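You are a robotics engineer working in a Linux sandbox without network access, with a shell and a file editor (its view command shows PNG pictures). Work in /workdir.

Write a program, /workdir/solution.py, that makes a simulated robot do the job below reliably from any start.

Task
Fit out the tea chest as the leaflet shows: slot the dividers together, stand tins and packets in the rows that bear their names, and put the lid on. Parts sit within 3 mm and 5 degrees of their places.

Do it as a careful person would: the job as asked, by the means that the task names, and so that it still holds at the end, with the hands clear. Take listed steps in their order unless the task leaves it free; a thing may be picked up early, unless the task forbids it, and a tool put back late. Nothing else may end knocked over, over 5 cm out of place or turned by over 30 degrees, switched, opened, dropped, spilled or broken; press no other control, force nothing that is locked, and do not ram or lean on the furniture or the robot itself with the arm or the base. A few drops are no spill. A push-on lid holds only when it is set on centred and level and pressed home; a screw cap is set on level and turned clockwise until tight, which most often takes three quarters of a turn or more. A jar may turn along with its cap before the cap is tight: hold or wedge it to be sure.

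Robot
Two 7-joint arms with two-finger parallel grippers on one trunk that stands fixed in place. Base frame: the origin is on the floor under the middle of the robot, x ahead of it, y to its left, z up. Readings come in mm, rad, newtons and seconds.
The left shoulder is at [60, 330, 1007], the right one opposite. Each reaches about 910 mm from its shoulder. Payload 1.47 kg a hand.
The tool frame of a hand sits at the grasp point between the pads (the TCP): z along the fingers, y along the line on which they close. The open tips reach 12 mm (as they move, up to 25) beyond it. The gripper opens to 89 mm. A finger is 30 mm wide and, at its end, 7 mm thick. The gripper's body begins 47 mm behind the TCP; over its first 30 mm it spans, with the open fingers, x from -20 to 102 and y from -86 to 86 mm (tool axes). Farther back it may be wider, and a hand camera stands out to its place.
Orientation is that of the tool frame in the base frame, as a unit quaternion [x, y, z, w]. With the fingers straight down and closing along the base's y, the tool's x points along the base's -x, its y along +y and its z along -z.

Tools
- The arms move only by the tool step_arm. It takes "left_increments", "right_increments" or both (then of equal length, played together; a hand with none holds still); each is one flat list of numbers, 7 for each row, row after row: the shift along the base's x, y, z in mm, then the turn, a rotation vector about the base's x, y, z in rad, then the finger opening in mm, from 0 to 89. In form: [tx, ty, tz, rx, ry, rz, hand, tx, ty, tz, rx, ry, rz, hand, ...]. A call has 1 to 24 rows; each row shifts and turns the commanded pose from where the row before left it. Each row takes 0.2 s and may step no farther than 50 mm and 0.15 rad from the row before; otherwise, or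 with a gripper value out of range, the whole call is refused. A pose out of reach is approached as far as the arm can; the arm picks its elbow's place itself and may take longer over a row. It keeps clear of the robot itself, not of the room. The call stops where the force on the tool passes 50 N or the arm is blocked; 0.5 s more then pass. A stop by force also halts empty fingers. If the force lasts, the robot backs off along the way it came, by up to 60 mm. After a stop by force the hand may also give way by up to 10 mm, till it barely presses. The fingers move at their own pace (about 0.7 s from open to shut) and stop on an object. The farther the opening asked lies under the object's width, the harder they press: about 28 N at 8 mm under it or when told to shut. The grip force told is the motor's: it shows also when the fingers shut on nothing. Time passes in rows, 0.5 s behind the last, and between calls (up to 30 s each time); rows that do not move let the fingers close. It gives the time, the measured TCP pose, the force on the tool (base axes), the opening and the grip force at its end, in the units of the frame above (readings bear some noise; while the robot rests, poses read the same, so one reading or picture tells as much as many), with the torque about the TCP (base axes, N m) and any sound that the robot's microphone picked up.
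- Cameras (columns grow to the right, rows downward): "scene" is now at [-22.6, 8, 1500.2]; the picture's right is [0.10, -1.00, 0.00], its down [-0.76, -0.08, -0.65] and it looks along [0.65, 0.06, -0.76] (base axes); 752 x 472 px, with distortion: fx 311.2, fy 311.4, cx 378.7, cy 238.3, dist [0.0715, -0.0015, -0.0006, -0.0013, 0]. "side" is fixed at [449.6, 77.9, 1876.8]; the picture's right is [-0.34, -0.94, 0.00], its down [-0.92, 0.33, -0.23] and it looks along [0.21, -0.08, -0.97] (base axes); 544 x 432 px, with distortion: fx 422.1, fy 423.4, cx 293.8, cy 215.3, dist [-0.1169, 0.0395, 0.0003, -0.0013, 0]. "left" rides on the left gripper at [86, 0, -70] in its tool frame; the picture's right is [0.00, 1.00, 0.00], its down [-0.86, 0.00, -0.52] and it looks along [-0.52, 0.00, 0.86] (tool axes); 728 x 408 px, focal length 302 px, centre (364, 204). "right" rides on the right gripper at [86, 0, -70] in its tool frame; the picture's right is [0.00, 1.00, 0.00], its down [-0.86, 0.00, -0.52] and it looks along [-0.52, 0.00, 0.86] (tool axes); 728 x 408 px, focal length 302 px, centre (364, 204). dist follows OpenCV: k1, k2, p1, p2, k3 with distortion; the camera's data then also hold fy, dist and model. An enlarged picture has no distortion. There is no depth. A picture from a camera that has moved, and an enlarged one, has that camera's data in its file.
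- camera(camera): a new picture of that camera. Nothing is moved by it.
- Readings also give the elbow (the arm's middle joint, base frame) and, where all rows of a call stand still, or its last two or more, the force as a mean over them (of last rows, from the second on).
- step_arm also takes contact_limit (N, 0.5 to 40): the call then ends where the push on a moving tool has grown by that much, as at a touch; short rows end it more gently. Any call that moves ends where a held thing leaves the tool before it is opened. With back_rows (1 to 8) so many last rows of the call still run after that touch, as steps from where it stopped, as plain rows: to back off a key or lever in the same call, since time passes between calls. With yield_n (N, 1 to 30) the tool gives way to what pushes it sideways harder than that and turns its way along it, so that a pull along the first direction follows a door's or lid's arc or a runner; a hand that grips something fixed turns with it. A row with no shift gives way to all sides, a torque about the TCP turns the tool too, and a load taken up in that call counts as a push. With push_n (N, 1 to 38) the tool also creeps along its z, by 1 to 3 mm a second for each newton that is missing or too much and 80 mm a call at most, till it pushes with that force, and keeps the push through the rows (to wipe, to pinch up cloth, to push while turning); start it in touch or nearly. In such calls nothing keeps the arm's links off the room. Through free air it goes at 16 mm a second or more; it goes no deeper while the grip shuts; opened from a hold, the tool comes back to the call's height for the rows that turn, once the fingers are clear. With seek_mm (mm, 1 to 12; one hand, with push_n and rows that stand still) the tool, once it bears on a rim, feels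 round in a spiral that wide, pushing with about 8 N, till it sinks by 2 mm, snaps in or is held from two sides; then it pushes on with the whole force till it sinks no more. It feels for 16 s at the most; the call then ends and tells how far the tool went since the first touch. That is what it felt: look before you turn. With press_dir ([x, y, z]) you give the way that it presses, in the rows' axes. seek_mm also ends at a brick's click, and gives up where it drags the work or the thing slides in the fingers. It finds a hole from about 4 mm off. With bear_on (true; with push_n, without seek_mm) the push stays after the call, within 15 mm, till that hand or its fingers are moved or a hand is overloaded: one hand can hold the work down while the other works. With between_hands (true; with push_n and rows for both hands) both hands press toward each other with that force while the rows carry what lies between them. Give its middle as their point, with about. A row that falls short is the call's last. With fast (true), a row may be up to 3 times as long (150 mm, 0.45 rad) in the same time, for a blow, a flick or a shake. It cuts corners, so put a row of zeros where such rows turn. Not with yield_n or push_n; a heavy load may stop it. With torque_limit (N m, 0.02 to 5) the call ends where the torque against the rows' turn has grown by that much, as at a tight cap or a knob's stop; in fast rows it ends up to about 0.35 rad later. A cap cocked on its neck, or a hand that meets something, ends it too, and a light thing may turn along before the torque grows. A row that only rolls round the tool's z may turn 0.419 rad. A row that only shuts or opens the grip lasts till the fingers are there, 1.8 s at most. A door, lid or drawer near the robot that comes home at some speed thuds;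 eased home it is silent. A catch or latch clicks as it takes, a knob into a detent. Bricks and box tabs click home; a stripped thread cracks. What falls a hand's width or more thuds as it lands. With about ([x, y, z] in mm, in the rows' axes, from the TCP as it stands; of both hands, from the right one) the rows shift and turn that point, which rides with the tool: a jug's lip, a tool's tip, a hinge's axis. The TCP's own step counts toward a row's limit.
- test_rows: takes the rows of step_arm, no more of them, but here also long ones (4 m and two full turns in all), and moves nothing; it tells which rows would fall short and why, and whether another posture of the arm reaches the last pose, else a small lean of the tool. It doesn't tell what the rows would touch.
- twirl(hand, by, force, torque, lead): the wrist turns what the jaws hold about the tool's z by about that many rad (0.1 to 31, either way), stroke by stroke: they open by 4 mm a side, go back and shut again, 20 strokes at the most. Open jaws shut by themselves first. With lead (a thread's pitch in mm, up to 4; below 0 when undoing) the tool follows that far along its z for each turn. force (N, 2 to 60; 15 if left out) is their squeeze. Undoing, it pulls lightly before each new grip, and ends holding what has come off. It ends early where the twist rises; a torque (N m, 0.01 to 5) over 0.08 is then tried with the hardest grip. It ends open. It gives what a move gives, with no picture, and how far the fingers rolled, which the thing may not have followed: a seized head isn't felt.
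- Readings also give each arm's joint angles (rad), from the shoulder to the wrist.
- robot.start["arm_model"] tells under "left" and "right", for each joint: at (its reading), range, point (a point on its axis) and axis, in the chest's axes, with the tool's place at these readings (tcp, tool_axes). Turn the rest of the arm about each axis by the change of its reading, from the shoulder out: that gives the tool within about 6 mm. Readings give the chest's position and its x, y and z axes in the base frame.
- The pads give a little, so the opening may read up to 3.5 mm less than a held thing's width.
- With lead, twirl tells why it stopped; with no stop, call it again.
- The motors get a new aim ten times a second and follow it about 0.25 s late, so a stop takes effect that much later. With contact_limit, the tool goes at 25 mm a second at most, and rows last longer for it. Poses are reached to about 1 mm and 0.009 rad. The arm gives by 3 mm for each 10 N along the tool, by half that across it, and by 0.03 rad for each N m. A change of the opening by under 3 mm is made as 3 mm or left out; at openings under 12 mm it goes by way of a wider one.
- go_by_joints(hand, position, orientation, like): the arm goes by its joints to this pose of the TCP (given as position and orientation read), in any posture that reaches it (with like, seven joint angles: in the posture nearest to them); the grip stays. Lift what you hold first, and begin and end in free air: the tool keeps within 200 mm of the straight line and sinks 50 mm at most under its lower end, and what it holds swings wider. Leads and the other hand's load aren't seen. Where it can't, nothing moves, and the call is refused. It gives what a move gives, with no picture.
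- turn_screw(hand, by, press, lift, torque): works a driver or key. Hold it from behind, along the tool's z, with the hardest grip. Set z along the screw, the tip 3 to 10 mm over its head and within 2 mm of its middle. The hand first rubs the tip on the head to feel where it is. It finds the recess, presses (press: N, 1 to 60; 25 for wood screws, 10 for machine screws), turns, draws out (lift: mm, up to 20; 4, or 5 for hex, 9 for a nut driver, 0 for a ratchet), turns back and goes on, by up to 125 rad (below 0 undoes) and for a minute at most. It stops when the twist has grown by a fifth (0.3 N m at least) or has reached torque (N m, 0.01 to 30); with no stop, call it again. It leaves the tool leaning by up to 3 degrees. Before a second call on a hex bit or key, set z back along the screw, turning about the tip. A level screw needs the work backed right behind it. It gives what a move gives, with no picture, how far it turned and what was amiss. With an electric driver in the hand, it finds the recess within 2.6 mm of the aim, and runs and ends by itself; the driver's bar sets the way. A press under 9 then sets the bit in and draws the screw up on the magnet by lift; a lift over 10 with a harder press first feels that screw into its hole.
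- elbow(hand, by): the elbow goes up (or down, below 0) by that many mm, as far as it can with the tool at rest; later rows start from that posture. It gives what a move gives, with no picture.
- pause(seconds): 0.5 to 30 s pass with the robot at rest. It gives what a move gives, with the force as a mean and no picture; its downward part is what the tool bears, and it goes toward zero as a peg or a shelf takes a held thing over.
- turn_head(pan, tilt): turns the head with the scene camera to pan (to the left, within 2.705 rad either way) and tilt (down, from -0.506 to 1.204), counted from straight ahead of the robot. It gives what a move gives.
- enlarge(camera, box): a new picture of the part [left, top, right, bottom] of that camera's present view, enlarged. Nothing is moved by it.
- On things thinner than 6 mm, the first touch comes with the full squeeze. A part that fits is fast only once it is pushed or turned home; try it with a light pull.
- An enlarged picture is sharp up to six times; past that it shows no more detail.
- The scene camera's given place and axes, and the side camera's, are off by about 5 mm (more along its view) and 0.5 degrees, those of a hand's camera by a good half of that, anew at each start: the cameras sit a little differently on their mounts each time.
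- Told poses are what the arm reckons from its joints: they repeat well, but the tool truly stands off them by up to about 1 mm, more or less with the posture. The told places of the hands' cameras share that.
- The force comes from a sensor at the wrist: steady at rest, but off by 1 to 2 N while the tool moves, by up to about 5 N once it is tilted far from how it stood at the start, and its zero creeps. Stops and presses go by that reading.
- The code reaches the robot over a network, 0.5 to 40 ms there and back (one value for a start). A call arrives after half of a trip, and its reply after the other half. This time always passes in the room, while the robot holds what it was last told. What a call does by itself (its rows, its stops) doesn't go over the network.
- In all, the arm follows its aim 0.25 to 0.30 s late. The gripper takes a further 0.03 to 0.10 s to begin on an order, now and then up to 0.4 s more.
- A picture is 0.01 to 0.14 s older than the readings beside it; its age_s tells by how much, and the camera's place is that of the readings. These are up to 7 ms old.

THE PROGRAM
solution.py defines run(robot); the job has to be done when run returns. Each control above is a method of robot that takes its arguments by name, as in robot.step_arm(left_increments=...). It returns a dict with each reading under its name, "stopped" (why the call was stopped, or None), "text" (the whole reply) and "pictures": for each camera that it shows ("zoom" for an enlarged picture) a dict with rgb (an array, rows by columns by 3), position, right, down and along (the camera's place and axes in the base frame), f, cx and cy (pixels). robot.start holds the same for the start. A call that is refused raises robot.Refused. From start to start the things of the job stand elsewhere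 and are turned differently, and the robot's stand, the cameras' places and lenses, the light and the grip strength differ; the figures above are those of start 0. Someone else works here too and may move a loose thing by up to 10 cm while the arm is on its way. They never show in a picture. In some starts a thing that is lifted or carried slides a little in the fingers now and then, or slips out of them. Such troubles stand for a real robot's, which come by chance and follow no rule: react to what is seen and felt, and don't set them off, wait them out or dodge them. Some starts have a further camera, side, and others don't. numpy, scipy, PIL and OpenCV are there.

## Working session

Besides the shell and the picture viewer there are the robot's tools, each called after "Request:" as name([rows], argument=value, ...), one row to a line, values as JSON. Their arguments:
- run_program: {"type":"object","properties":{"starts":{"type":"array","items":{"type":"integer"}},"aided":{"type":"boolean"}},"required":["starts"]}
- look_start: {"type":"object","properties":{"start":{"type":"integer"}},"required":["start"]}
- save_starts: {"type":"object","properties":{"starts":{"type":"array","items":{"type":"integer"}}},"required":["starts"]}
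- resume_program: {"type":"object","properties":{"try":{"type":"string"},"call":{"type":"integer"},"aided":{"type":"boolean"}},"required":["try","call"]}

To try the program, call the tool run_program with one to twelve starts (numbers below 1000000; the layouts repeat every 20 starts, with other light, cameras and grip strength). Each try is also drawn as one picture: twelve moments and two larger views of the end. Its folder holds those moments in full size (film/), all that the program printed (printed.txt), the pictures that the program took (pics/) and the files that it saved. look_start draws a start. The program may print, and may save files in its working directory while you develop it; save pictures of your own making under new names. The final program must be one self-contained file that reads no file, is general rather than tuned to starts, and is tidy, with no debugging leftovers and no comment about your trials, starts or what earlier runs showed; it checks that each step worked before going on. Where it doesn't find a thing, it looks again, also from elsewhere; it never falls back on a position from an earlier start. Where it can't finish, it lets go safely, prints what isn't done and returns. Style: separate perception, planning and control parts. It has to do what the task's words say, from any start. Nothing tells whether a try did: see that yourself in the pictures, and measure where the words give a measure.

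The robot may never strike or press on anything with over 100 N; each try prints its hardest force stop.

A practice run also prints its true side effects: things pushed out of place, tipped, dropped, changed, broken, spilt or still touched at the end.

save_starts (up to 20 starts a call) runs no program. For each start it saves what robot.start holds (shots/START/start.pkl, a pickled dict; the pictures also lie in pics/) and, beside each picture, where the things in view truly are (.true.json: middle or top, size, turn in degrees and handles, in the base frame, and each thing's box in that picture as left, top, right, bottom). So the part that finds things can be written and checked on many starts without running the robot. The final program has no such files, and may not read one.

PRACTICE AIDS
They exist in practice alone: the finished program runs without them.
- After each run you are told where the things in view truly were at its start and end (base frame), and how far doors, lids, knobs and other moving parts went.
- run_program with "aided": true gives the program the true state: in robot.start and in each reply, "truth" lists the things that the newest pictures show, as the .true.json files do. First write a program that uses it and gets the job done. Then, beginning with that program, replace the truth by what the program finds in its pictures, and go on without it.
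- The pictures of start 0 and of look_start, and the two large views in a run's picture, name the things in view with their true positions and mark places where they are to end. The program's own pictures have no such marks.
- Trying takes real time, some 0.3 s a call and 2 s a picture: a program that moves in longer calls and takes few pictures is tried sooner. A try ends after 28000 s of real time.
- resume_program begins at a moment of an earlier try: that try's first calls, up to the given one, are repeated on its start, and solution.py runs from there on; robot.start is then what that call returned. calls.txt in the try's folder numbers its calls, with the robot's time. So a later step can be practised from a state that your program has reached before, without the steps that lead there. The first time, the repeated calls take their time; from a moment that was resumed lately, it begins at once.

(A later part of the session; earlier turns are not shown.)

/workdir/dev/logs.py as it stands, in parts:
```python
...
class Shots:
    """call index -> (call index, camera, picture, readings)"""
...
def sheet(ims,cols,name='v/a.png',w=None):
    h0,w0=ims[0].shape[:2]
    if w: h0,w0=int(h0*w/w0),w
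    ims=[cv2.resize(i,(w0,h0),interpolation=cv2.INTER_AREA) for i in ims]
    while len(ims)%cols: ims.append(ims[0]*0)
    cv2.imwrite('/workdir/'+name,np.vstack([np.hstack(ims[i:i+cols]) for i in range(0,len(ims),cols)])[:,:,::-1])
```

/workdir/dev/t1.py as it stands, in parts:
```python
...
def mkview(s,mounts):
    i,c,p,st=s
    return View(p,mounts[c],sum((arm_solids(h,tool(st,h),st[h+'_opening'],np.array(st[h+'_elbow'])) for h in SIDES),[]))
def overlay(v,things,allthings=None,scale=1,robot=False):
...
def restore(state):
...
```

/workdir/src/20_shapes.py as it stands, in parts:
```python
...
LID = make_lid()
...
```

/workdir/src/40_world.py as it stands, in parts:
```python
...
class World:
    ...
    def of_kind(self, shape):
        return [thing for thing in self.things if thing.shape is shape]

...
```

```bash
cd /workdir && ./nt 040_start171 186 256 | cut -c1-220 | head -120; sed -n 186,258p runs/040_start171/calls.txt | cut -c1-200
```

```text
[189] track short n9 0.70 [610.3 184. 771.7] yaw 55.3 up [-53.9 35.1] Z -0.13 d [-0.3 1.4 -0.4] [-7.2 -0.1 0.1] | [-0.3 -1. 1.3] yaw -125.0 tilt 98
[189] track short n9 0.59 [610.4 183.9 771.7] yaw 55.2 up [53.8 -35.2] Z 0.13 d [-0.4 -1.4 0.5] [-7.6 0. -0.1] | [-0.4 -0.9 1.3] yaw -125.0 tilt 98
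[189] track short n9 0.67 [884.9 305.4 783.4] yaw -91.2 up [-86.5 1.1] Z -0.06 d [-6.7 -3.1 3.1] [-26.6 0.5 -1.6] | no truth near
[189] track short n9 0.58 [610.4 184. 771. ] yaw 55.4 up [-50.9 34.6] Z -0.27 d [-1.3 -5.7 -2.6] [44. -0.3 0.3] | [-0.4 -1. 2. ] yaw -125.0 tilt 98
[189] track short n9 0.61 [884.9 307.6 783.3] yaw -91.0 up [86.9 -1. ] Z 0.05 d [-9. 3. -3.2] [-27.1 -0.6 1.7] | no truth near
[189] track short n9 0.69 [610.3 184. 771.7] yaw 55.3 up [-53.9 35.1] Z -0.13 d [-0. -0. 0.] [-0. 0. -0.] | [-0.3 -1. 1.3] yaw -125.0 tilt 98
[189] track short n9 0.59 [610.4 183.9 771.7] yaw 55.2 up [53.8 -35.2] Z 0.13 d [-0.1 -0. 0. ] [-0.4 -0. -0. ] | [-0.4 -0.9 1.3] yaw -125.0 tilt 98
[189] FOUND short divider [610.3 184. 771.7] yaw 55.3 up [-53.9 35.1] Z -0.13 | [-0.3 -1. 1.3] yaw -125.0 tilt 98
[189] SURVEYED missing [] cpu 177
[189] PLAN short divider [610.3 184. 771.7] yaw 55.3 up [-53.9 35.1] Z -0.13 left cost -10 w 28.0 op 44 toolz [23.8 12.5 -96.3] -> rescue [598.9 39.4 862.4] yaw 180.0 up [0. -45.] cpu 187
[190] l t340 n19 [128. -300.7 -176.2] -> [557.3 119.7 822.9] F [0.1 0. 0.1] op 44.0 
[191] track chest n1 0.66 [669.9 40.3 727.6] yaw -0.2 up [0. -0.] d [1. 0.9 0.3] [0. -0. -0.2] 
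[191] track chest n1 0.65 [669.9 40.3 727.6] yaw -0.2 up [0. -0.] d [0. 0. 0.3] [0. 0. 0.] 
[192] track short n2 0.73 [611.3 184.6 772.5] yaw 55.2 up [-53.5 35.2] Z -0.14 d [-0.7 -0.6 0. ] [-1.1 -0.1 -0.2] | [-1.3 -1.6 0.5] yaw -125.0 tilt 98
[192] approach True
[193] l t343 n1 [0.3 0.3 2.9] -> [558.1 119.5 826.2] F [0.2 0. -0.3] op 44.0 
[194] l t346 n11 [9.2 4.9 -49. ] -> [566.6 123.4 776.7] F [0. 0.1 0.1] op 44.0 
[195] l t346 n1 [0.7 1. 0.5] -> [567.5 124.5 776.7] F [0.1 -0.2 -0.2] op 44.0 
[196] l t347 n1 [0. 0. 0.] -> [568.3 125.1 777.1] F [1.3 1.6 0.9] op 27.9 
[197] l t348 n3 [0.4 0.5 4. ] -> [567.3 125.5 777.9] F [0. 0.1 -4. ] op 27.9 [610.4 184.9 772.9] yaw 55.1 up [-53.5 35.4] Z -0.14 | [-2.4 -2.9 0.1] yaw -124.0 tilt 99
[198] l t349 n1 [0. 0. 1.5] -> [567.6 125.4 782.6] F [0.1 0. -0.2] op 27.9 [611.4 184.3 777.8] yaw 54.4 up [-52.8 36. ] Z -0.14 | [-1.4 -2.3 0.2] yaw -125.0 tilt 100
[199] l t350 n3 [0. 0. 4.] -> [567.6 125.6 786.3] F [0.2 0.1 0. ] op 27.9 [611.4 184.5 781.5] yaw 54.4 up [-52.8 36. ] Z -0.14 | [-1.4 -2.5 0.5] yaw -125.0 tilt 100
[200] l t352 n3 [0. 0. 4.] -> [567.5 125.8 790.2] F [0. 0.1 -0.1] op 27.9 [611.3 184.7 785.4] yaw 54.4 up [-52.8 36. ] Z -0.14 | [-2.3 -1.7 0.6] yaw -125.0 tilt 100
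[202] track short n1 0.54 [610.1 183.4 785.8] yaw 55.2 up [-53.1 35.3] Z -0.16 d [-1.7 -0.6 0.2] [-1.1 -0.7 -0.3] | [-1.1 -0.4 0.2] yaw -125.0 tilt 100
[203] l t354 n4 [-1.2 0.2 87.6] -> [565.9 126.2 877.4] F [0.2 0.2 -0.5] op 27.9 [608.4 183.9 873. ] yaw 55.3 up [-53.2 35.2] Z -0.16 | [-0.4 -0.9 -0. ] yaw -125.0 tilt 99
[204] l t360 n21 [103.8 -78.2 -6.4] -> [670.7 47.6 870.5] F [0. -0.2 0.2] op 27.9 [600. 38.8 861.7] yaw -179.9 up [0. -45.] | [1. -0.8 1.3] yaw 0.0 tilt 45
[205] r t364 n13 [154.5 416.9 -85.8] -> [584.7 -4.2 914.8] F [-0.3 0.1 -0.3] op 21.6 
[207] track short n1 0.81 [600.3 38.8 862.4] yaw 179.9 up [-0. -44.8] d [-0.3 -0.5 0.5] [0.2 0.1 -0.2] | [0.7 -0.8 0.6] yaw 0.0 tilt 45
[207] approach True
[208] r t366 n1 [0.5 1.8 0.3] -> [584.8 -2.2 914.4] F [-0.4 -0.3 -0.2] op 21.6 
[209] r t368 n9 [9.1 22.7 -33.6] -> [593.1 20.6 881.2] F [-0.6 0. 0.2] op 21.6 
[210] r t370 n1 [0.8 -0.1 -0.4] -> [594.1 21.5 881.3] F [-0.4 0.2 0.3] op 21.6 
[211] r t371 n1 [0. 0. 0.] -> [593.9 21.6 880.3] F [-0.3 0.1 -0.3] op 5.9 
[212] l t372 n1 [0. 0. 0.] -> [671. 47.6 870.7] F [-0.1 -0.2 0.4] op 43.6 
[213] l t373 n3 [4.9 24.9 24.1] -> [675.5 72.5 894.8] F [0. -0.4 0.3] op 43.6 
[214] l t377 n16 [-35.5 257.7 22.8] -> [640.4 330.1 917.4] F [0.3 0.2 0.6] op 88.0 
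[215] r t378 n1 [0. 0. 0.] -> [594. 21.6 880.3] F [-0.2 0.3 -0.3] op 5.9 [600.4 38.8 862.4] yaw 179.9 up [0. -44.8] | [0.6 -0.8 0.6] yaw 0.0 tilt 45
[216] r t382 n6 [69.5 19. -59.9] -> [663.5 40.8 821.2] F [0. -0.3 0. ] op 5.9 [669.8 40.3 796.4] yaw -179.9 up [0.2 0.2] | [1.2 0.7 0.6] yaw 0.0 tilt 0
[217] track chest n1 0.14 [670. 40.2 727.6] yaw -0.1 up [0. -0.] d [0. 0. 0.3] [0. 0. 0.] 
[217] track chest n1 0.70 [662.6 30.9 726.9] yaw -6.1 up [0. -0.] d [-7.3 -9.2 -0.4] [-0. -0. -6.] 
[219] track short n3 0.70 [670.4 40.7 796.3] yaw -179.8 up [0.2 0.7] d [0.5 -0.5 0.3] [-0.5 0. -0.2] | [0.6 -0.7 0.7] yaw 0.0 tilt 0
[220] r t385 n3 [-7.3 -9.4 -11.4] -> [657.1 30.5 809.8] F [0.1 -0.1 -0.1] op 5.9 [662.8 30.2 784.6] yaw 173.8 up [2.7 -0.6] | [0.2 -0.2 1.4] yaw -6.0 tilt 3
[221] r t386 n1 [-0.9 0.9 0. ] -> [656. 32.2 808.9] F [0.2 0.1 -0.1] op 5.9 [661.8 31.7 783.7] yaw 173.8 up [2.6 -0. ] | [0.2 -0.7 1.3] yaw -6.0 tilt 3
[222] r t386 n1 [0.2 -0.8 0.9] -> [656.2 30.8 809.9] F [0.2 -0.1 -0.2] op 5.9 [661.8 30.3 784.6] yaw 174.3 up [3.1 0. ] | [0.2 -0.3 1.4] yaw -6.0 tilt 3
[223] r t387 n1 [0. 0.6 -0.1] -> [656.2 31.7 810.1] F [-0.3 -0.2 -0.2] op 5.9 [661.7 31.4 784.8] yaw 173.8 up [3.2 -0.5] | [0.3 -0.4 1.2] yaw -6.0 tilt 3
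[224] r t388 n2 [0. 0. -3.3] -> [656.3 31.8 806.7] F [0.4 0.2 -0.1] op 5.9 [661.8 31.5 781.4] yaw 173.8 up [3.2 -0.5] | [0.2 -0.5 0.6] yaw -6.0 tilt 3
[225] r t389 n2 [0. 0. -3.3] -> [656.3 31.7 803.5] F [0.3 0.2 0. ] op 5.9 [661.8 31.4 778.2] yaw 173.8 up [3.2 -0.5] | [0.2 -0.4 0.8] yaw -6.0 tilt 3
[226] r t390 n2 [0. 0. -3.3] -> [656.2 31.7 800. ] F [0.4 0.1 -0.1] op 5.9 [661.7 31.4 774.7] yaw 173.8 up [3.2 -0.5] | [0.3 -0.4 1.3] yaw -6.0 tilt 3
[227] r t391 n1 [0.8 0. 0. ] -> [656.2 31.7 800. ] F [0.1 0.3 -0.2] op 5.9 [661.7 31.4 774.7] yaw 173.8 up [3.2 -0.5] | [0.3 -0.4 1.3] yaw -6.0 tilt 3
[228] r t391 n1 [0.7 0. 0. ] -> [657.3 31.6 800. ] F [0.4 0. 0. ] op 5.9 [662.8 31.3 774.7] yaw 173.8 up [3.2 -0.5] | [0.2 -0.3 1.3] yaw -6.0 tilt 3
[229] r t392 n1 [0.8 0. 0. ] -> [658.3 31.6 799.9] F [0.5 0. -0.1] op 5.9 [663.8 31.3 774.6] yaw 173.8 up [3.2 -0.5] | [0.2 -0.3 1.4] yaw -6.0 tilt 3
[230] r t393 n1 [0.8 0. 0. ] -> [658.8 31.9 799.9] F [-1.3 0. 0.5] op 5.9 [664.3 31.6 774.6] yaw 173.8 up [3.2 -0.5] | [0.7 -0.6 1.4] yaw -6.0 tilt 3
[231] r t394 n1 [-0.4 0.1 -1.2] -> [658.2 31.7 798.6] F [0. 0.3 0.1] op 5.9 [664.2 31.4 773.4] yaw 173.8 up [2.1 -0.5] | [-0.2 -0.4 1.6] yaw -6.0 tilt 3
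[232] r t394 n1 [1. 0. 0.] -> [658.4 31.9 799. ] F [-2.3 0.1 0.4] op 5.9 [664.3 31.6 773.8] yaw 173.8 up [2.2 -0.5] | [-0.3 -0.6 1.2] yaw -6.0 tilt 3
[233] r t395 n1 [-0.5 0. -1.2] -> [658.2 32.1 798.2] F [-3.1 -0.9 1.7] op 5.9 [664.3 31.8 773.1] yaw 173.8 up [1.9 -0.5] | [-0.3 0.2 0.9] yaw -6.0 tilt 2
[234] r t396 n1 [-0.7 -0.2 -1.2] -> [657.7 32.1 796.7] F [-3.3 -1. 1. ] op 5.9 [664.2 31.7 771.7] yaw 173.7 up [1. -0.4] | [-0.2 0.3 1.3] yaw -6.0 tilt 1
[235] r t397 n1 [-0.8 -0.3 -1.3] -> [657.3 31.4 795.2] F [-0.7 0.6 -0.1] op 5.9 [664.1 31. 770.2] yaw 173.8 up [0.3 -0.4] | [-0.1 -0. 1.8] yaw -6.0 tilt 1
[236] r t397 n1 [0.8 0. 0. ] -> [657.4 31.5 795.3] F [-2.5 0.3 0.5] op 5.9 [664.2 31.1 770.3] yaw 173.7 up [0.3 -0.3] | [-0.2 -0.1 1.7] yaw -6.0 tilt 1
[237] r t398 n1 [-1.7 0.2 0. ] -> [657.4 31.4 795.2] F [-0.2 0.5 0. ] op 5.9 [664.2 31. 770.2] yaw 173.8 up [0.3 -0.4] | [-0.2 -0. 1.8] yaw -6.0 tilt 1
[237] enter True
[238] r t399 n2 [0. 0. -3.] -> [657.1 31.3 792.2] F [0.1 0.1 0.2] op 5.9 [663.9 30.9 767.3] yaw 173.6 up [0.2 -0.4] | [0.1 0.1 0.7] yaw -6.0 tilt 1
[239] r t400 n2 [0. 0. -2.9] -> [657.2 31.7 789. ] F [0.5 0.3 0. ] op 5.9 [664. 31.3 764.1] yaw 173.8 up [0.2 -0.4] | [-0. -0.3 0.9] yaw -6.0 tilt 1
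[240] r t401 n2 [0. 0. -3.] -> [657. 31.3 785.9] F [0.4 0.4 0.1] op 5.9 [663.8 30.9 761. ] yaw 173.8 up [0.2 -0.4] | [0.2 0.1 1. ] yaw -6.0 tilt 1
[241] r t402 n2 [0. 0. -3.] -> [656.9 31.1 783.2] F [0. 0.1 -0.1] op 5.9 [663.7 30.7 758.3] yaw 173.6 up [0.2 -0.4] | [0.3 0.3 1.7] yaw -6.0 tilt 1
[242] r t403 n2 [0. 0. -3.] -> [657. 31.3 780. ] F [0.2 0.2 0.1] op 5.9 [663.8 30.9 755.1] yaw 173.8 up [0.2 -0.4] | [0.2 0.1 0.9] yaw -6.0 tilt 1
[243] r t404 n2 [0. 0. -3.] -> [656.9 31.5 777.4] F [0.1 0.2 0.3] op 5.9 [663.7 31.1 752.5] yaw 173.8 up [0.2 -0.4] | [0.3 -0.1 1.5] yaw -6.0 tilt 1
[244] r t405 n2 [0. 0. -2.9] -> [657. 31.3 774.4] F [0.3 0.2 0. ] op 5.9 [663.8 30.9 749.5] yaw 173.8 up [0.2 -0.4] | [0.2 0.1 1.5] yaw -6.0 tilt 1
[245] r t406 n2 [0. 0. -3.] -> [657.1 31.9 773.9] F [-2.4 -0.8 4.1] op 5.9 [664.1 31.5 749. ] yaw 173.5 up [-0.2 -0.4] | [-0.1 -0.5 1. ] yaw -6.0 tilt 1
[246] r t406 n1 [-0.8 -0.2 -1.4] -> [657.1 31.8 773.9] F [-0.8 0.1 4.7] op 5.9 [664.1 31.4 749. ] yaw 173.7 up [-0.2 -0.5] | [-0.1 -0.4 1. ] yaw -6.0 tilt 1
[247] r t407 n1 [-0.2 0. -1.2] -> [657.1 31.9 773.9] F [-2. -1.2 6.6] op 5.9 [664.1 31.5 749. ] yaw 173.6 up [-0.2 -0.4] | [-0.1 -0.5 1. ] yaw -6.0 tilt 1
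[248] r t408 n1 [-0.6 -0.3 -1.2] -> [657.1 31.8 773.9] F [0.4 0. 6.7] op 5.9 [664.1 31.5 749. ] yaw 173.7 up [-0.3 -0.6] | [-0.1 -0.5 1. ] yaw -6.0 tilt 1
[249] r t409 n1 [0. 0. -1.2] -> [657.1 31.8 773.9] F [-0.5 -0.4 7.9] op 5.9 [664.1 31.5 749. ] yaw 173.7 up [-0.3 -0.6] | [-0.1 -0.5 1. ] yaw -6.0 tilt 1
[250] r t409 n1 [-0. 0. -1.2] -> [657.1 31.9 773.9] F [-1.4 -0.8 9.5] op 5.9 [664.1 31.6 749. ] yaw 173.7 up [-0.3 -0.6] | [-0.1 -0.6 1. ] yaw -6.0 tilt 1
[250] push_home True
[251] r t411 n1 [0. 0. 0.] -> [657. 31.8 773.8] F [0.5 0.4 0.2] op 20.0 
[252] r t412 n3 [-3.6 1.1 38.8] -> [651.2 31.9 804.6] F [0.4 0.5 0.3] op 20.0 
[253] track chest n1 0.73 [663.3 30.8 726.9] yaw -6.1 up [0. -0.] d [0.6 -0.2 -0.4] [-0. 0. -0.1] 
[255] track short n3 0.63 [663.8 31.1 748.8] yaw 173.6 up [-0.1 0.8] d [-0.5 -0.3 -0.1] [0.8 0.2 -0.3] | [0.2 -0.1 1.2] yaw -6.0 tilt 1
[255] FILLED short divider misfit 0.19
[255] PLAN short divider [558.2 345.6 741.3] yaw 89.9 up [0. 0.] left cost 7 w 6.0 op 22 toolz [-0. -25.9 -96.6] -> place [656.3 -34.9 748.9] yaw 173.9 up [0. -0.] cpu 194
[256] r t415 n5 [-38.4 -23.5 102.7] -> [612.9 8.7 906.9] F [0. 0.3 0.3] op 20.0 
186 301.1 s camera
187 303.7 s go_by_joints
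188 304.7 s enlarge
189 304.7 s enlarge
190 340.2 s step_arm
191 340.3 s camera
192 340.8 s enlarge
193 342.9 s step_arm
194 345.7 s step_arm
195 346.4 s step_arm
196 347.4 s step_arm
197 348.5 s step_arm
198 349.2 s step_arm
199 350.4 s step_arm
200 351.5 s step_arm
201 351.5 s camera
202 351.6 s enlarge
203 353.7 s step_arm
204 359.9 s step_arm
205 364.4 s step_arm
206 364.4 s camera
207 364.4 s enlarge
208 365.8 s step_arm
209 368.2 s step_arm
210 369.7 s step_arm
211 370.6 s step_arm
212 371.6 s step_arm
213 372.7 s step_arm
214 376.9 s step_arm
215 377.6 s step_arm
216 381.9 s step_arm
217 382.0 s camera
218 382.5 s enlarge
219 382.8 s enlarge
220 384.9 s step_arm
221 385.6 s step_arm
222 386.4 s step_arm
223 387.1 s step_arm
224 388.0 s step_arm
225 389.0 s step_arm
226 389.9 s step_arm
227 390.7 s step_arm
228 391.4 s step_arm
229 392.1 s step_arm
230 392.9 s step_arm
231 393.6 s step_arm
232 394.4 s step_arm
233 395.1 s step_arm
234 395.9 s step_arm
235 396.6 s step_arm
236 397.3 s step_arm
237 398.1 s step_arm
238 399.0 s step_arm
239 399.9 s step_arm
240 400.9 s step_arm
241 401.8 s step_arm
242 402.8 s step_arm
243 403.7 s step_arm
244 404.6 s step_arm
245 405.6 s step_arm
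246 406.3 s step_arm
247 407.1 s step_arm
248 407.8 s step_arm
249 408.6 s step_arm
250 409.3 s step_arm
251 410.6 s step_arm
252 411.9 s step_arm
253 411.9 s camera
254 412.3 s enlarge
255 412.5 s enlarge
256 415.4 s step_arm
257 418.1 s go_by_joints
258 424.0 s step_arm
```

```bash
cd /workdir && cat src/70_skills*
```

```text
# ======================================================================================
# Skills: taking, carrying and placing
# ======================================================================================

class Hands:
    def __init__(self, rig, lookout):
        self.rig, self.lookout, self.world = rig, lookout, lookout.world

    def travel(self, arm, end):
        """Go up, across and down to a pose, clear of all things. A load that catches is lifted higher."""
        points, margin = hand_points(round(max(arm.aim, arm.opening))), 14
        if arm.load:
            points = np.concatenate([points, arm.in_hand(arm.load.shape.points[:500])])
            margin = 9 + 6 * (arm.load.shape is LONG)
        things, margin = self.world.besides(arm.load), margin + 16 * bool(self.world.missing())
        for extra in (0, 15, 30):
            up, *onward = way_over(arm.side, arm.pose, end, points, things, self.world.table, margin + extra)
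            if arm.load:
                arm.move(up, pace=25)
                caught = arm.move(*onward, pace=25, touch=3.5)
            else:
                caught = arm.move(up, *onward, pace=45)
            if not caught:
                return
        raise Trouble(f"the {arm.load.shape.name} catches on something")

    def park(self, arm):
        """Lift a hand clear of everything and take it home."""
        if length(arm.pose.p - arm.home.p) > 5:
            height = arm.pose.p[2] - self.world.table - 25 * bool(arm.load)
            clear = arm.pose + max(0, 90 - height) * Z
            way = Z + 0.5 * unit((SHOULDER[arm.side] - clear.p) * (1, 1, 0))
            arm.move(clear, clear + max(0, 180 - max(height, 90)) * way)
            arm.swing(arm.home)

    def post(self, arm):
        """Where a hand's camera sees the chest from the side."""
        sign = SIDES[arm.side]
        return Pose(self.world.chest.pose.p + (-30, 290 * sign, 190), tool_axes(90 * sign, -20))

    def at_post(self, arm):
        return length(arm.pose.p - self.post(arm).p) < 15

    def post_helper(self, arm):
        helper = self.rig.other(arm)
        if not self.at_post(helper):
            helper.aim = 88.0
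            self.travel(helper, self.post(helper))
        return helper

    def approach(self, plan):
        """Hover over a thing and look at it. Tells whether the plan still fits."""
        arm, planned = self.rig.arms[plan.side], plan.tool
        other = self.rig.other(arm)
        if not other.load and not (plan.thing.shape in DIVIDERS and self.at_post(other)):
            self.park(other)
        arm.aim = float(plan.opening)
        self.world.misses.append(planned)
        self.travel(arm, plan.vantage)
        self.lookout.look_at(arm, plan.thing)
        self.world.misses.pop()
        return length(plan.tool.p - planned.p) < 3 and length(planned.turn_to(plan.tool)) < 5 * DEG

    def take(self, plan):
        """Close the fingers on a thing. Gives the arm."""
        arm, thing, tool = self.rig.arms[plan.side], plan.thing, plan.tool
        arm.width, arm.origin = plan.grasp.width, thing.pose
        arm.settle(plan.vantage, 1)
        if not arm.move(tool, pace=5, touch=7):
            arm.settle(tool, 1)
            arm.tare()
            arm.grip(arm.width - 14)
            if -3.5 < arm.opening - arm.width < (2.5 if thing.shape in GOODS else 6):
                arm.take(thing, (arm.pose.inverse() @ tool) @ plan.grasp.holding.inverse())
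                return arm
            arm.grip(plan.opening)
        self.world.misses.append(tool)
        arm.move(plan.vantage, pace=12)
        raise Trouble(f"the fingers missed the {thing.shape.name}")

    def hand_over(self, giver, goal, places):
        """Pass a divider to the other hand. Gives the transfer that takes it on to a place."""
        thing = giver.load
        self.lookout.look_at(giver, thing)
        giver.take(thing, giver.pose.inverse() @ thing.pose)
        self.travel(giver, giver.tool_for(goal))
        for _ in range(3):
            plan = plan_placing(self.world, [thing], places, [self.rig.other(giver).side])
            if not plan:
                raise Trouble(f"the other hand can't take the {thing.shape.name}")
            if self.approach(plan):
                break
        self.take(plan)
        giver.load = None
        giver.grip(giver.width + 16)
        giver.move(giver.pose + -35 * giver.pose.z, pace=12)
        return plan

    def clamp(self, plan):
        """Press a divider end to end between the shut hands."""
        thing, arms = plan.thing, self.rig.arms.values()
        for arm in arms:
            tool, arm.aim = thing.pose @ plan.clamp[arm.side], 0.0
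            self.travel(arm, hover_over(thing, tool, 0))
            arm.settle(hover_over(thing, tool, 0), 1)
            if arm.move(tool, pace=5, touch=7) and length(arm.pose.p - tool.p) > 3:
                raise Trouble(f"the fingers met something at the {thing.shape.name}")
            arm.settle(tool, 2)
            arm.tare()
        for _ in range(14):
            if min(arm.force @ arm.pose.x for arm in arms) > 6:
                return
            for arm in arms:
                arm.nudge(-1.2 * arm.pose.x * (arm.force @ arm.pose.x < 9))
        raise Trouble(f"the hands missed the {thing.shape.name}")

    def haul(self, plan):
        """Carry a divider between both hands, and lay it at its goal."""
        thing, arms = plan.thing, self.rig.arms.values()
        self.clamp(plan)
        holds = {arm: thing.pose.inverse() @ arm.pose for arm in arms}
        raised = [pose + (self.world.table + HAUL - pose.p[2]) * Z for pose in (thing.pose, plan.goal)]
        for end, rows in zip((*raised, plan.goal), (8, 22, 8)):
            way = [thing.pose.toward(end, share) for share in np.arange(1, rows + 1) / rows]
            self.rig.move_both({arm: [pose @ holds[arm] for pose in way] for arm in arms})
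            thing.pose = end
            if min(arm.force @ arm.pose.x for arm in arms) < 2:
                raise Trouble(f"the {thing.shape.name} slipped out from between the hands")
        self.rig.move_both({arm: [arm.pose + 12 * arm.pose.x] for arm in arms})
        for arm in arms:
            arm.lead = np.zeros(3)

    def drag(self, plan):
        """Press the finger tips on a flat divider, and slide it to its goal."""
        arm, thing = self.rig.arms[plan.side], plan.thing
        arm.move(plan.tool + 4 * Z, pace=8)
        if not arm.touch_down(10):
            raise Trouble(f"the fingers missed the {thing.shape.name}")
        arm.nudge(-2 * Z)
        arm.nudge(plan.goal.p - thing.pose.p, rows=8)
        arm.move(arm.pose + 10 * Z, pace=5)

    def draw_out(self, arm):
        """Draw a divider out of its holders, giving way to them."""
        start = arm.pose.p[2]
        for _ in range(16):
            self.feel(arm, (1.5 if arm.force[2] < -1.5 else 4) * Z)
            if arm.pose.p[2] - start > 13:
                return
            if arm.force[2] < -14:
                break
        arm.nudge(-arm.lead)
        self.leave(arm, 20)
        raise Trouble("the divider is stuck")

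    def stand(self, arm, place, goal):
        """Stand a tin or packet in its cell."""
        thing = arm.load
        self.travel(arm, arm.tool_for(goal) + 38 * Z)
        self.lookout.measure_load(arm)
        seat = place.nearest_goal(self.world.chest, goal)
        target = arm.tool_for(seat)
        arm.move(target + 34 * Z, pace=12)
        if arm.move(target + 5 * Z, pace=5, touch=6):
            raise Trouble(f"something is in the way of the {thing.shape.name}")
        for allowed in (1.1, 1.3, 1.5, np.inf):
            arm.settle(target + 5 * Z, 2)
            arm.move(target + -3 * Z, pace=2, touch=4)
            error = (thing.pose.p - seat.p) * (1, 1, 0)
            if length(error) < allowed:
                break
            target += -0.5 * error
        self.leave(arm, arm.width + 7)
        thing.pose = seat
        self.lookout.check_placed(arm, thing)

    def leave(self, arm, opening):
        thing = arm.load
        arm.let_go(opening)
        arm.move(hover_over(thing, arm.pose, round(opening)) + 4 * Z, pace=12)

    @staticmethod
    def feel(arm, shift=(0, 0, 0), turning=(0, 0, 0), lean=(0, 0, 0)):
        """A small step that also gives way sideways, till the tool leans with the given force."""
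        push = (arm.force + lean) * (1, 1, 0)
        give = np.clip(0.4 * (push - np.clip(push, -0.4, 0.4)), -1.2, 1.2)
        arm.nudge(shift + give, turning, rows=1 + int(length(shift) / 2))

    def enter(self, arm, seat):
        """Get both ends of a divider inside the walls: dip one, lay it to its wall, then level."""
        half_length, _, half_height = arm.load.shape.half
        out = seat.x * (np.sign(arm.pose.x @ seat.x) or 1)
        corner = seat.p + half_length * out - half_height * Z
        tilt, dip = 9.5 / (2 * half_length) * np.cross(Z, out), 5.0
        entry = arm.tool_for(seat.turned(tilt, corner) + ((RIM - FLOOR - dip) * Z - 1.6 * out))
        arm.move(entry + (dip + 5) * Z, pace=8)
        arm.settle(entry + (dip + 5) * Z)
        arm.tare()
        for _ in range(3):
            arm.nudge(-(dip + 5) / 3 * Z, rows=2)
            if arm.force[2] > 2:
                return False
        lean = 2.0 * out
        for _ in range(10):
            if arm.force @ out < -1.2:
                break
            self.feel(arm, lean=lean)
        touch = corner + (RIM - FLOOR) * Z
        for _ in range(4):
            self.feel(arm, arm.pose.turned(-tilt / 4, touch).p - arm.pose.p, -tilt / 4, lean)
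            for _ in range(3):
                if arm.force @ out < -0.8 and arm.force[2] < 2:
                    break
                self.feel(arm, lean=1.5 * lean)
        arm.nudge(0.5 * (arm.force @ out) * out - 0.5 * out)
        return True

    def push_home(self, arm, seat):
        """Lower a divider to its seat, working it to and fro where its slots catch."""
        sweeps = itertools.chain(*([side * 3.5 * seat.x] * 4 for side in (-1, 1, -1, 1)))
        for _ in range(45):
            height, push = arm.load.pose.p[2] - seat.p[2], arm.force[2]
            if height < 5 and push > 8:
                return True
            if height < 5 or push < 3.5:
                self.feel(arm, -np.clip(3 - 0.4 * push, 1.2, 3) * Z)
                continue
            lean = next(sweeps, None)
            if lean is None:
                return False
            self.feel(arm, 0.3 * (push - 4.5) * Z, lean=lean * -np.sign(arm.pose.x @ seat.x))
        return False

    def slot_in(self, arm, place, goal):
        """Slot a divider into the chest."""
        thing, helper = arm.load, self.post_helper(arm)
        self.travel(arm, arm.tool_for(goal) + 46 * Z)
        for _ in range(4):
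            self.lookout.measure_load(arm, helper)
            seat = place.nearest_goal(self.world.chest, goal)
            if self.enter(arm, seat) and self.push_home(arm, seat):
                self.leave(arm, 20)
                thing.pose = seat
                self.lookout.check_placed(arm, thing, helper)
                return
            arm.move(arm.pose + (seat.p[2] + 46 - thing.pose.p[2]) * Z, pace=6)
        raise Trouble(f"the {thing.shape.name} does not go in")

    def cover(self, arm, place, goal):
        """Put the lid on and press it home."""
        thing, helper = arm.load, self.post_helper(arm)
        self.travel(arm, arm.tool_for(goal) + 56 * Z)
        for _ in range(4):
            for height in (30, 24):
                self.lookout.measure_load(arm, helper)
                seat = place.nearest_goal(self.world.chest, goal)
                target = arm.tool_for(seat)
                arm.move(target + max(thing.pose.p[2] - seat.p[2], height) * Z, target + height * Z, pace=8)
            arm.settle(target + height * Z)
            arm.tare()
            for _ in range(20):
                self.feel(arm, -(3 if arm.force[2] < 3 else 2) * Z)
                if arm.force[2] > 14:
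                    break
            if thing.pose.p[2] - seat.p[2] < 2.5:
                self.leave(arm, 54)
                thing.pose = seat
                self.lookout.check_lid(arm, thing, helper)
                return
            arm.move(arm.pose + (seat.p[2] + 32 - thing.pose.p[2]) * Z, pace=6)
        raise Trouble("the lid does not go on")

    def put_down(self, arm, goal=None):
        """Set the held thing down gently at a pose, or else right below the hand."""
        if goal:
            if arm.wound_up and arm.load.shape in GOODS:
                self.park(arm)
            self.travel(arm, arm.tool_for(goal) + 14 * Z)
        arm.touch_down(arm.load.corners[:, 2].min() - self.world.table + 8)
        self.leave(arm, arm.width + 8)
```

```bash
cd /workdir && cat dev/logs.py; cat dev/shim.py | head -120; cat runs/040_start171/printed.txt | tail -30
```

```text
import pickle,cv2,numpy as np,glob
def folder(run): return sorted(glob.glob(f'/workdir/runs/{run}*'),key=len)[0]
def load(run): return pickle.load(open(folder(run)+'/log.pkl','rb'))
class Shots:
    """call index -> (call index, camera, picture, readings)"""
    def __init__(s,run):
        s.log=load(run); s.at={}; st={}
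        files=sorted((f for f in glob.glob(folder(run)+'/pics/*.png') if '/000_' not in f),key=lambda f:int(f.split('/')[-1].split('_')[0]))
        files=files[max(0,len(files)-sum(l[0] in('camera','enlarge') for l in s.log)):]
        for i,(n,kw,r) in enumerate(s.log):
            if isinstance(r,str): continue
            st.update({k:v for k,v in r.items() if k!='pictures'})
            if n in('camera','enlarge'):
                p=r['pictures']; k=len(s.at); s.at[i]=(kw['camera'],p.get('zoom') or p[kw['camera']],dict(st),files[k] if k<len(files) else None)
    def __getitem__(s,i):
        c,p,st,f=s.at[i]; return i,c,dict(p,rgb=cv2.imread(f)[:,:,::-1].copy()),st
def sheet(ims,cols,name='v/a.png',w=None):
    h0,w0=ims[0].shape[:2]
    if w: h0,w0=int(h0*w/w0),w
    ims=[cv2.resize(i,(w0,h0),interpolation=cv2.INTER_AREA) for i in ims]
    while len(ims)%cols: ims.append(ims[0]*0)
    cv2.imwrite('/workdir/'+name,np.vstack([np.hstack(ims[i:i+cols]) for i in range(0,len(ims),cols)])[:,:,::-1])

# ---- development shim: records every call and reply ----
import pickle as _pk, time as _tm, traceback as _tb
np.set_printoptions(precision=1, suppress=True, linewidth=220)
_out = None; _rec = None; _job = None
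def _P(*a):
    if _out: print(f'[{len(_rec.log) - 1}]', *a, file=_out, flush=True)
class _Rec:
    def __init__(s, robot):
        s._r = robot; s.start = robot.start; s.Refused = robot.Refused; s.log = [('start', {}, {k: v for k, v in robot.start.items() if k != 'pictures'})]; s.truth = robot.start.get('truth'); s.t = 0
    def __getattr__(s, name):
        f = getattr(s._r, name)
        def call(**kw):
            try: r = f(**kw)
            except s.Refused as e:
                s.log.append((name, kw, 'REFUSED ' + str(e))); _P('REFUSED', name, e); raise
            s.truth = r.get('truth', s.truth); s.t = r.get('time_s', s.t)
            q = dict(r)
            if q.get('pictures'):
                q['pictures'] = {k: dict(v, rgb=None) for k, v in q['pictures'].items()}
            if _job and _job.lookout.world:
                w = _job.lookout.world
                q['state'] = dict(things=[(t.shape.name, t.pose.p.copy(), t.pose.R.copy(), t.held, t.seated) for t in w.things], mounts={k: m.value.copy() for k, m in _job.rig.mounts.items()}, table=w.table, gains={k: m.gains.tolist() for k, m in _job.rig.mounts.items()}, homes=[(t.shape.name, t.pose.p.tolist(), t.pose.R.tolist()) for t in w.homes])
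            s.log.append((name, kw, q)); return r
        return call
def _truth(thing):
    c = [t for t in _rec.truth or [] if t['name'] == thing.shape.name]
    if not c: return ''
    t = min(c, key=lambda t: length(t['centre'] - thing.pose.p))
    return f"| true-est {t['centre'] - thing.pose.p} yaw {t['yaw']} tilt {t['tilt']}" if length(t['centre'] - thing.pose.p) < 60 else '| no truth near'
def _pp(p):
    return f'{p.p} yaw {heading(p.x) / DEG:.1f} up {np.arcsin(np.clip(p.z[:2], -1, 1)) / DEG}' + ('' if p.z[2] > .7 else f' Z {p.z[2]:.2f}')
def _wrap(cls, name, before=None, after=None):
    if not hasattr(cls, name): return
    raw = cls.__dict__[name]; static = isinstance(raw, staticmethod); f = raw.__func__ if static else raw
    def g(*a, **k):
        if before: before(*a, **k)
        try: r = f(*a, **k)
        except Trouble as e:
            if not getattr(e, 'told', 0): e.told = 1; _P('TROUBLE', e)
            raise
        if after: after(r, *a, **k)
        return r
    setattr(cls, name, staticmethod(g) if static else g)
_wrap(World, 'track', after=lambda r, w, views, guess, *a, **k: _P(f'  track {guess.thing.shape.name[:6]} n{len(views)} {r:.2f} {_pp(guess.thing.pose)} d {guess.value[:3]} {guess.value[3:] / DEG}', _truth(guess.thing)))
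_wrap(World, 'calibrate', after=lambda r, w, views: _P('calibrate', len(r), _pp(w.chest.pose), [(v.mount.value[:3], v.mount.value[3:] * 1e3) for v in views[::2]]))
_wrap(Arm, 'send', after=lambda r, arm, steps, *a, **k: _P(f'    {arm.side[0]} t{_rec.t:.0f} n{len(steps)} {np.sum(steps, 0)[:3]} -> {arm.pose.p} F {arm.force} op {arm.opening}', 'TOUCH' * bool(r), (f'load {_pp(arm.load.pose)} {_truth(arm.load)}') if arm.load else ''))
_wrap(Job, 'next_transfer', after=lambda r, j: _P('PLAN', r.thing.shape.name, _pp(r.thing.pose), r.side, f'cost {r.cost:.0f} w {r.grasp.width} op {r.opening} toolz {r.tool.z * 100} ->', 'place' if r.place else 'rescue', _pp(r.goal), f'cpu {_tm.process_time():.0f}'))
_wrap(Job, 'carry_out', after=lambda r, j, plan: _P('FILLED', plan.thing.shape.name, 'misfit', round(min(place.misfit(j.world.chest, plan.thing) for place in j.places if place.shape is plan.thing.shape), 2)))
_wrap(World, 'find', before=lambda w, *a, **k: setattr(w, '_n', len(w.things)), after=lambda r, w, views, shape, any_way_up: [_P('FOUND', t.shape.name, _pp(t.pose), _truth(t)) for t in w.things[w._n:] if any_way_up])
for _n in ('enter', 'push_home', 'approach', 'put_down'):
    _wrap(Hands, _n, after=lambda r, *a, _n=_n, **k: _P(_n, r))
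_wrap(Lookout, 'survey', before=lambda *a, **k: _P('SURVEY'), after=lambda r, l, *a, **k: _P('SURVEYED missing', [s.name for s in l.world.missing()], f'cpu {_tm.process_time():.0f}'))
def _setjob(r, j, robot):
    global _job; _job = j
_wrap(Job, '__init__', after=_setjob)
_RESUME = None
def _resume(job):
    st, readings = _RESUME; shapes = {s.name: s for s in (CHEST, HOLDER, *KIT)}; things = []
    for n, p, R, held, seated in st['things']:
        things.append(Thing(shapes[n], Pose(p, R))); things[-1].seated = seated
    w = World(things[0]); w.things = things; w.table = st['table']; w.rows = GOODS; w.homes = [Thing(shapes[n], Pose(p, R)) for n, p, R in st['homes']]
    for k, m in job.rig.mounts.items(): m.value = np.array(st['mounts'][k]); m.gains = np.float32(st['gains'].get(k, (1, 1, 1)))
    job.lookout.world = job.world = w; job.hands = Hands(job.rig, job.lookout); job.places = leaflet(w.rows)
    job.rig.turn_head(0.0, 0.8)
    for place in job.places[:5]:
        t = job.occupant(place)
        if t: t.pose, t.seated = place.nearest_goal(w.chest, t.pose), True
    if _THEN: exec(_THEN, globals(), locals())
_run = run
def run(robot):
    global _out, _rec
    _rec = _Rec(robot)
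    if _RESUME: _rec.start = {**_RESUME[1], **robot.start}; Job.begin = _resume
    _out = open('notes.txt', 'w')
    try: _run(_rec)
    except BaseException: print(_tb.format_exc()[-1500:])
    finally:
        _pk.dump(_rec.log, open('log.pkl', 'wb')); print('calls', len(_rec.log), 'pics', sum(l[0] in ('camera', 'enlarge') for l in _rec.log), 'cpu', round(_tm.process_time()), 'sim', _rec.t)
Looking again: dropped on purpose.
Looking again: dropped on purpose.
Looking again: the short divider slipped out of the fingers.
Looking again: dropped on purpose.
Looking again: the cocoa tin slipped out of the fingers.
Looking again: dropped on purpose.
Looking again: dropped on purpose.
Looking again: dropped on purpose.
Looking again: dropped on purpose.
Looking again: dropped on purpose.
Looking again: the sugar packet slipped out of the fingers.
The tea chest is fitted out.
calls 862 pics 228 cpu 636 sim 1622.9
```

View /workdir/runs/040_start171/film.png

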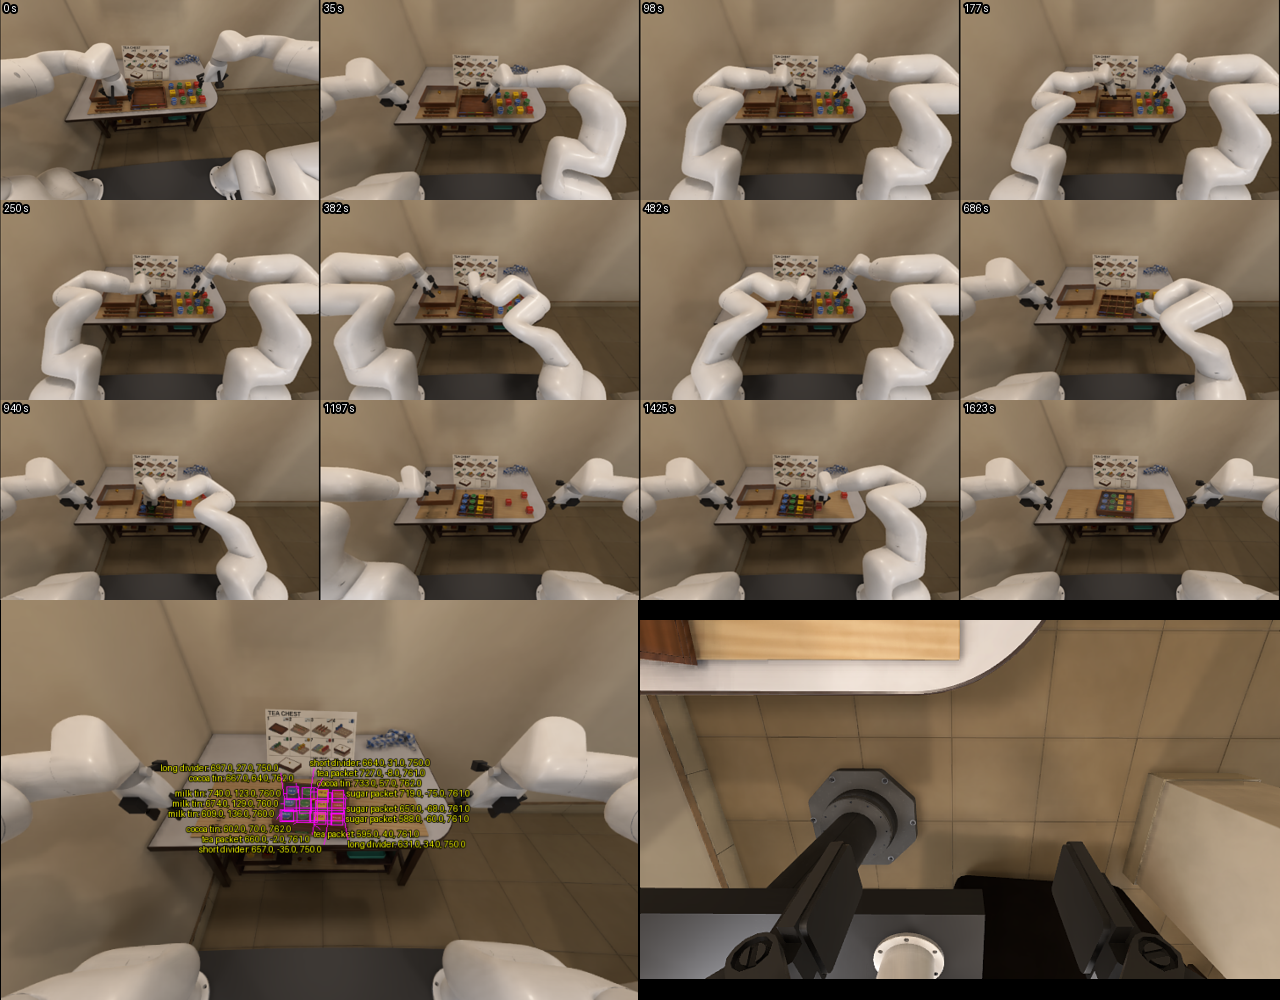

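```bash
cd /workdir && cat dev/t15.py; python3 dev/t15.py 2 040_start171:191 040_start171:201 040_start171:206 040_start171:217
```

```text
exec(open('/workdir/dev/t1.py').read())
ims=[]
for a in sys.argv[2:]:
    run,c=a.split(':'); S=Shots(run); ims.append(S[int(c)][2]['rgb'])
sheet(ims,int(sys.argv[1]))
```

View /workdir/v/a.png

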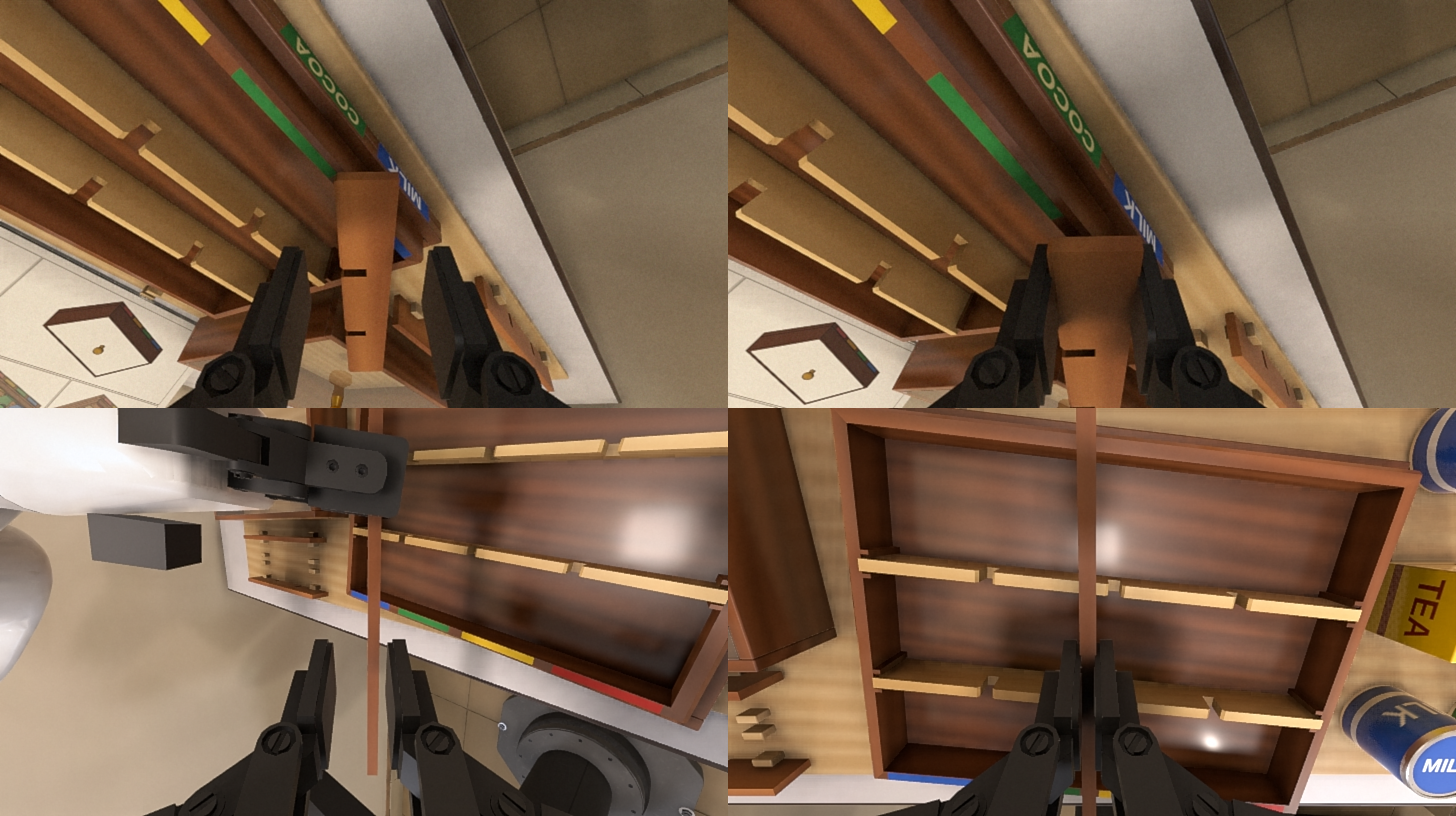

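```bash
cd /workdir && cat > dev/t40.py <<'EOF'
exec(open('/workdir/dev/t1.py').read())
run=sys.argv[1]; S=Shots(run); log=S.log; ims=[]
st=None
for l in log[:193]:
    if not isinstance(l[2],str): st=l[2].get('state',st)
W,m=restore(st)
for c in map(int,sys.argv[2:]):
    v=mkview(S[c],m)
    ims.append(overlay(v,[W.chest]+W.of_kind(LID),W.things))
sheet(ims,2)
for i in range(190,218):
    l=log[i]
    print(i,l[0],l[2].get('stopped'),[x for x in l[2]['text'].split('\n') if 'sound' in x.lower() or 'stop' in x.lower() or 'thud' in x.lower()], l[2].get('left_wrist_force'), l[2].get('right_wrist_force'), l[2].get('left_elbow'), l[2].get('right_elbow'))
EOF
python3 dev/t40.py 040_start171 191 201 206 217
```

```text
190 step_arm None [] [0.1, 0.4, 0.2] [-0.6, 0.3, 0.3] [196.0, 271.0, 1265.1] [-23.9, -337.1, 1292.1]
191 camera None [] None None None None
192 enlarge None [] None None None None
193 step_arm None [] [0.2, 0.4, -0.2] [-0.4, 0.2, 0.3] [193.2, 273.2, 1266.9] [-23.9, -337.1, 1292.1]
194 step_arm None [] [0.0, 0.5, 0.2] [-0.5, 0.2, 0.3] [222.0, 261.0, 1246.9] [-23.9, -337.1, 1292.1]
195 step_arm None [] [0.1, 0.2, -0.1] [-0.6, 0.3, 0.2] [222.1, 261.8, 1247.0] [-23.9, -337.1, 1292.1]
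196 step_arm None [] [1.4, 1.8, 0.8] [-0.4, 0.3, 0.1] [222.1, 261.8, 1247.0] [-23.9, -337.1, 1292.1]
197 step_arm None [] [0.1, 0.3, -4.1] [-0.4, 0.3, 0.4] [222.0, 263.1, 1247.9] [-23.9, -337.1, 1292.1]
198 step_arm None [] [0.2, 0.2, -0.3] [-0.2, 0.2, 0.3] [219.0, 263.8, 1250.1] [-23.9, -337.1, 1292.1]
199 step_arm None [] [0.3, 0.3, -0.1] [-0.3, 0.2, 0.2] [218.0, 265.0, 1251.0] [-23.9, -337.1, 1292.1]
200 step_arm None [] [0.1, 0.3, -0.2] [-0.5, 0.1, 0.1] [216.0, 265.8, 1253.0] [-23.9, -337.1, 1292.1]
201 camera None [] None None None None
202 enlarge None [] None None None None
203 step_arm None [] [0.3, 0.4, -0.6] [-0.4, 0.2, 0.2] [172.9, 284.2, 1279.0] [-23.9, -337.1, 1292.1]
204 step_arm None [] [0.1, 0.0, 0.1] [-0.4, 0.2, 0.3] [306.9, 299.9, 1170.9] [-23.9, -337.1, 1292.1]
205 step_arm None [] [0.0, 0.1, -0.1] [-0.3, 0.1, -0.3] [307.8, 299.1, 1168.9] [185.1, -274.0, 1271.0]
206 camera None [] None None None None
207 enlarge None [] None None None None
208 step_arm None [] [0.2, 0.1, 0.0] [-0.4, -0.3, -0.2] [307.8, 299.1, 1168.9] [185.0, -273.0, 1271.0]
209 step_arm None [] [0.0, 0.0, 0.1] [-0.6, 0.0, 0.2] [307.8, 299.1, 1168.9] [211.2, -259.1, 1253.9]
210 step_arm None [] [0.1, 0.0, -0.1] [-0.4, 0.2, 0.3] [307.8, 299.1, 1168.9] [211.2, -258.1, 1253.0]
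211 step_arm None [] [0.1, 0.0, 0.0] [-0.7, 0.3, 0.0] [307.8, 299.1, 1168.9] [212.1, -258.1, 1253.0]
212 step_arm None [] [0.0, 0.0, 0.3] [-0.4, 0.1, 0.3] [307.8, 299.1, 1168.9] [212.1, -258.1, 1253.0]
213 step_arm None [] [0.1, -0.2, 0.2] [-0.4, 0.0, 0.3] [304.1, 310.0, 1177.0] [212.1, -258.1, 1253.0]
214 step_arm None [] [0.4, 0.4, 0.5] [-0.5, 0.3, 0.1] [235.0, 326.3, 1248.1] [212.1, -258.1, 1253.0]
215 step_arm None [] [0.2, 0.2, -0.1] [-0.6, 0.5, 0.0] [235.8, 325.1, 1246.9] [212.1, -258.1, 1253.0]
216 step_arm None [] [0.3, 0.2, 0.2] [-0.4, -0.1, 0.3] [235.8, 325.1, 1246.9] [237.0, -142.0, 1154.9]
217 camera None [] None None None None
```

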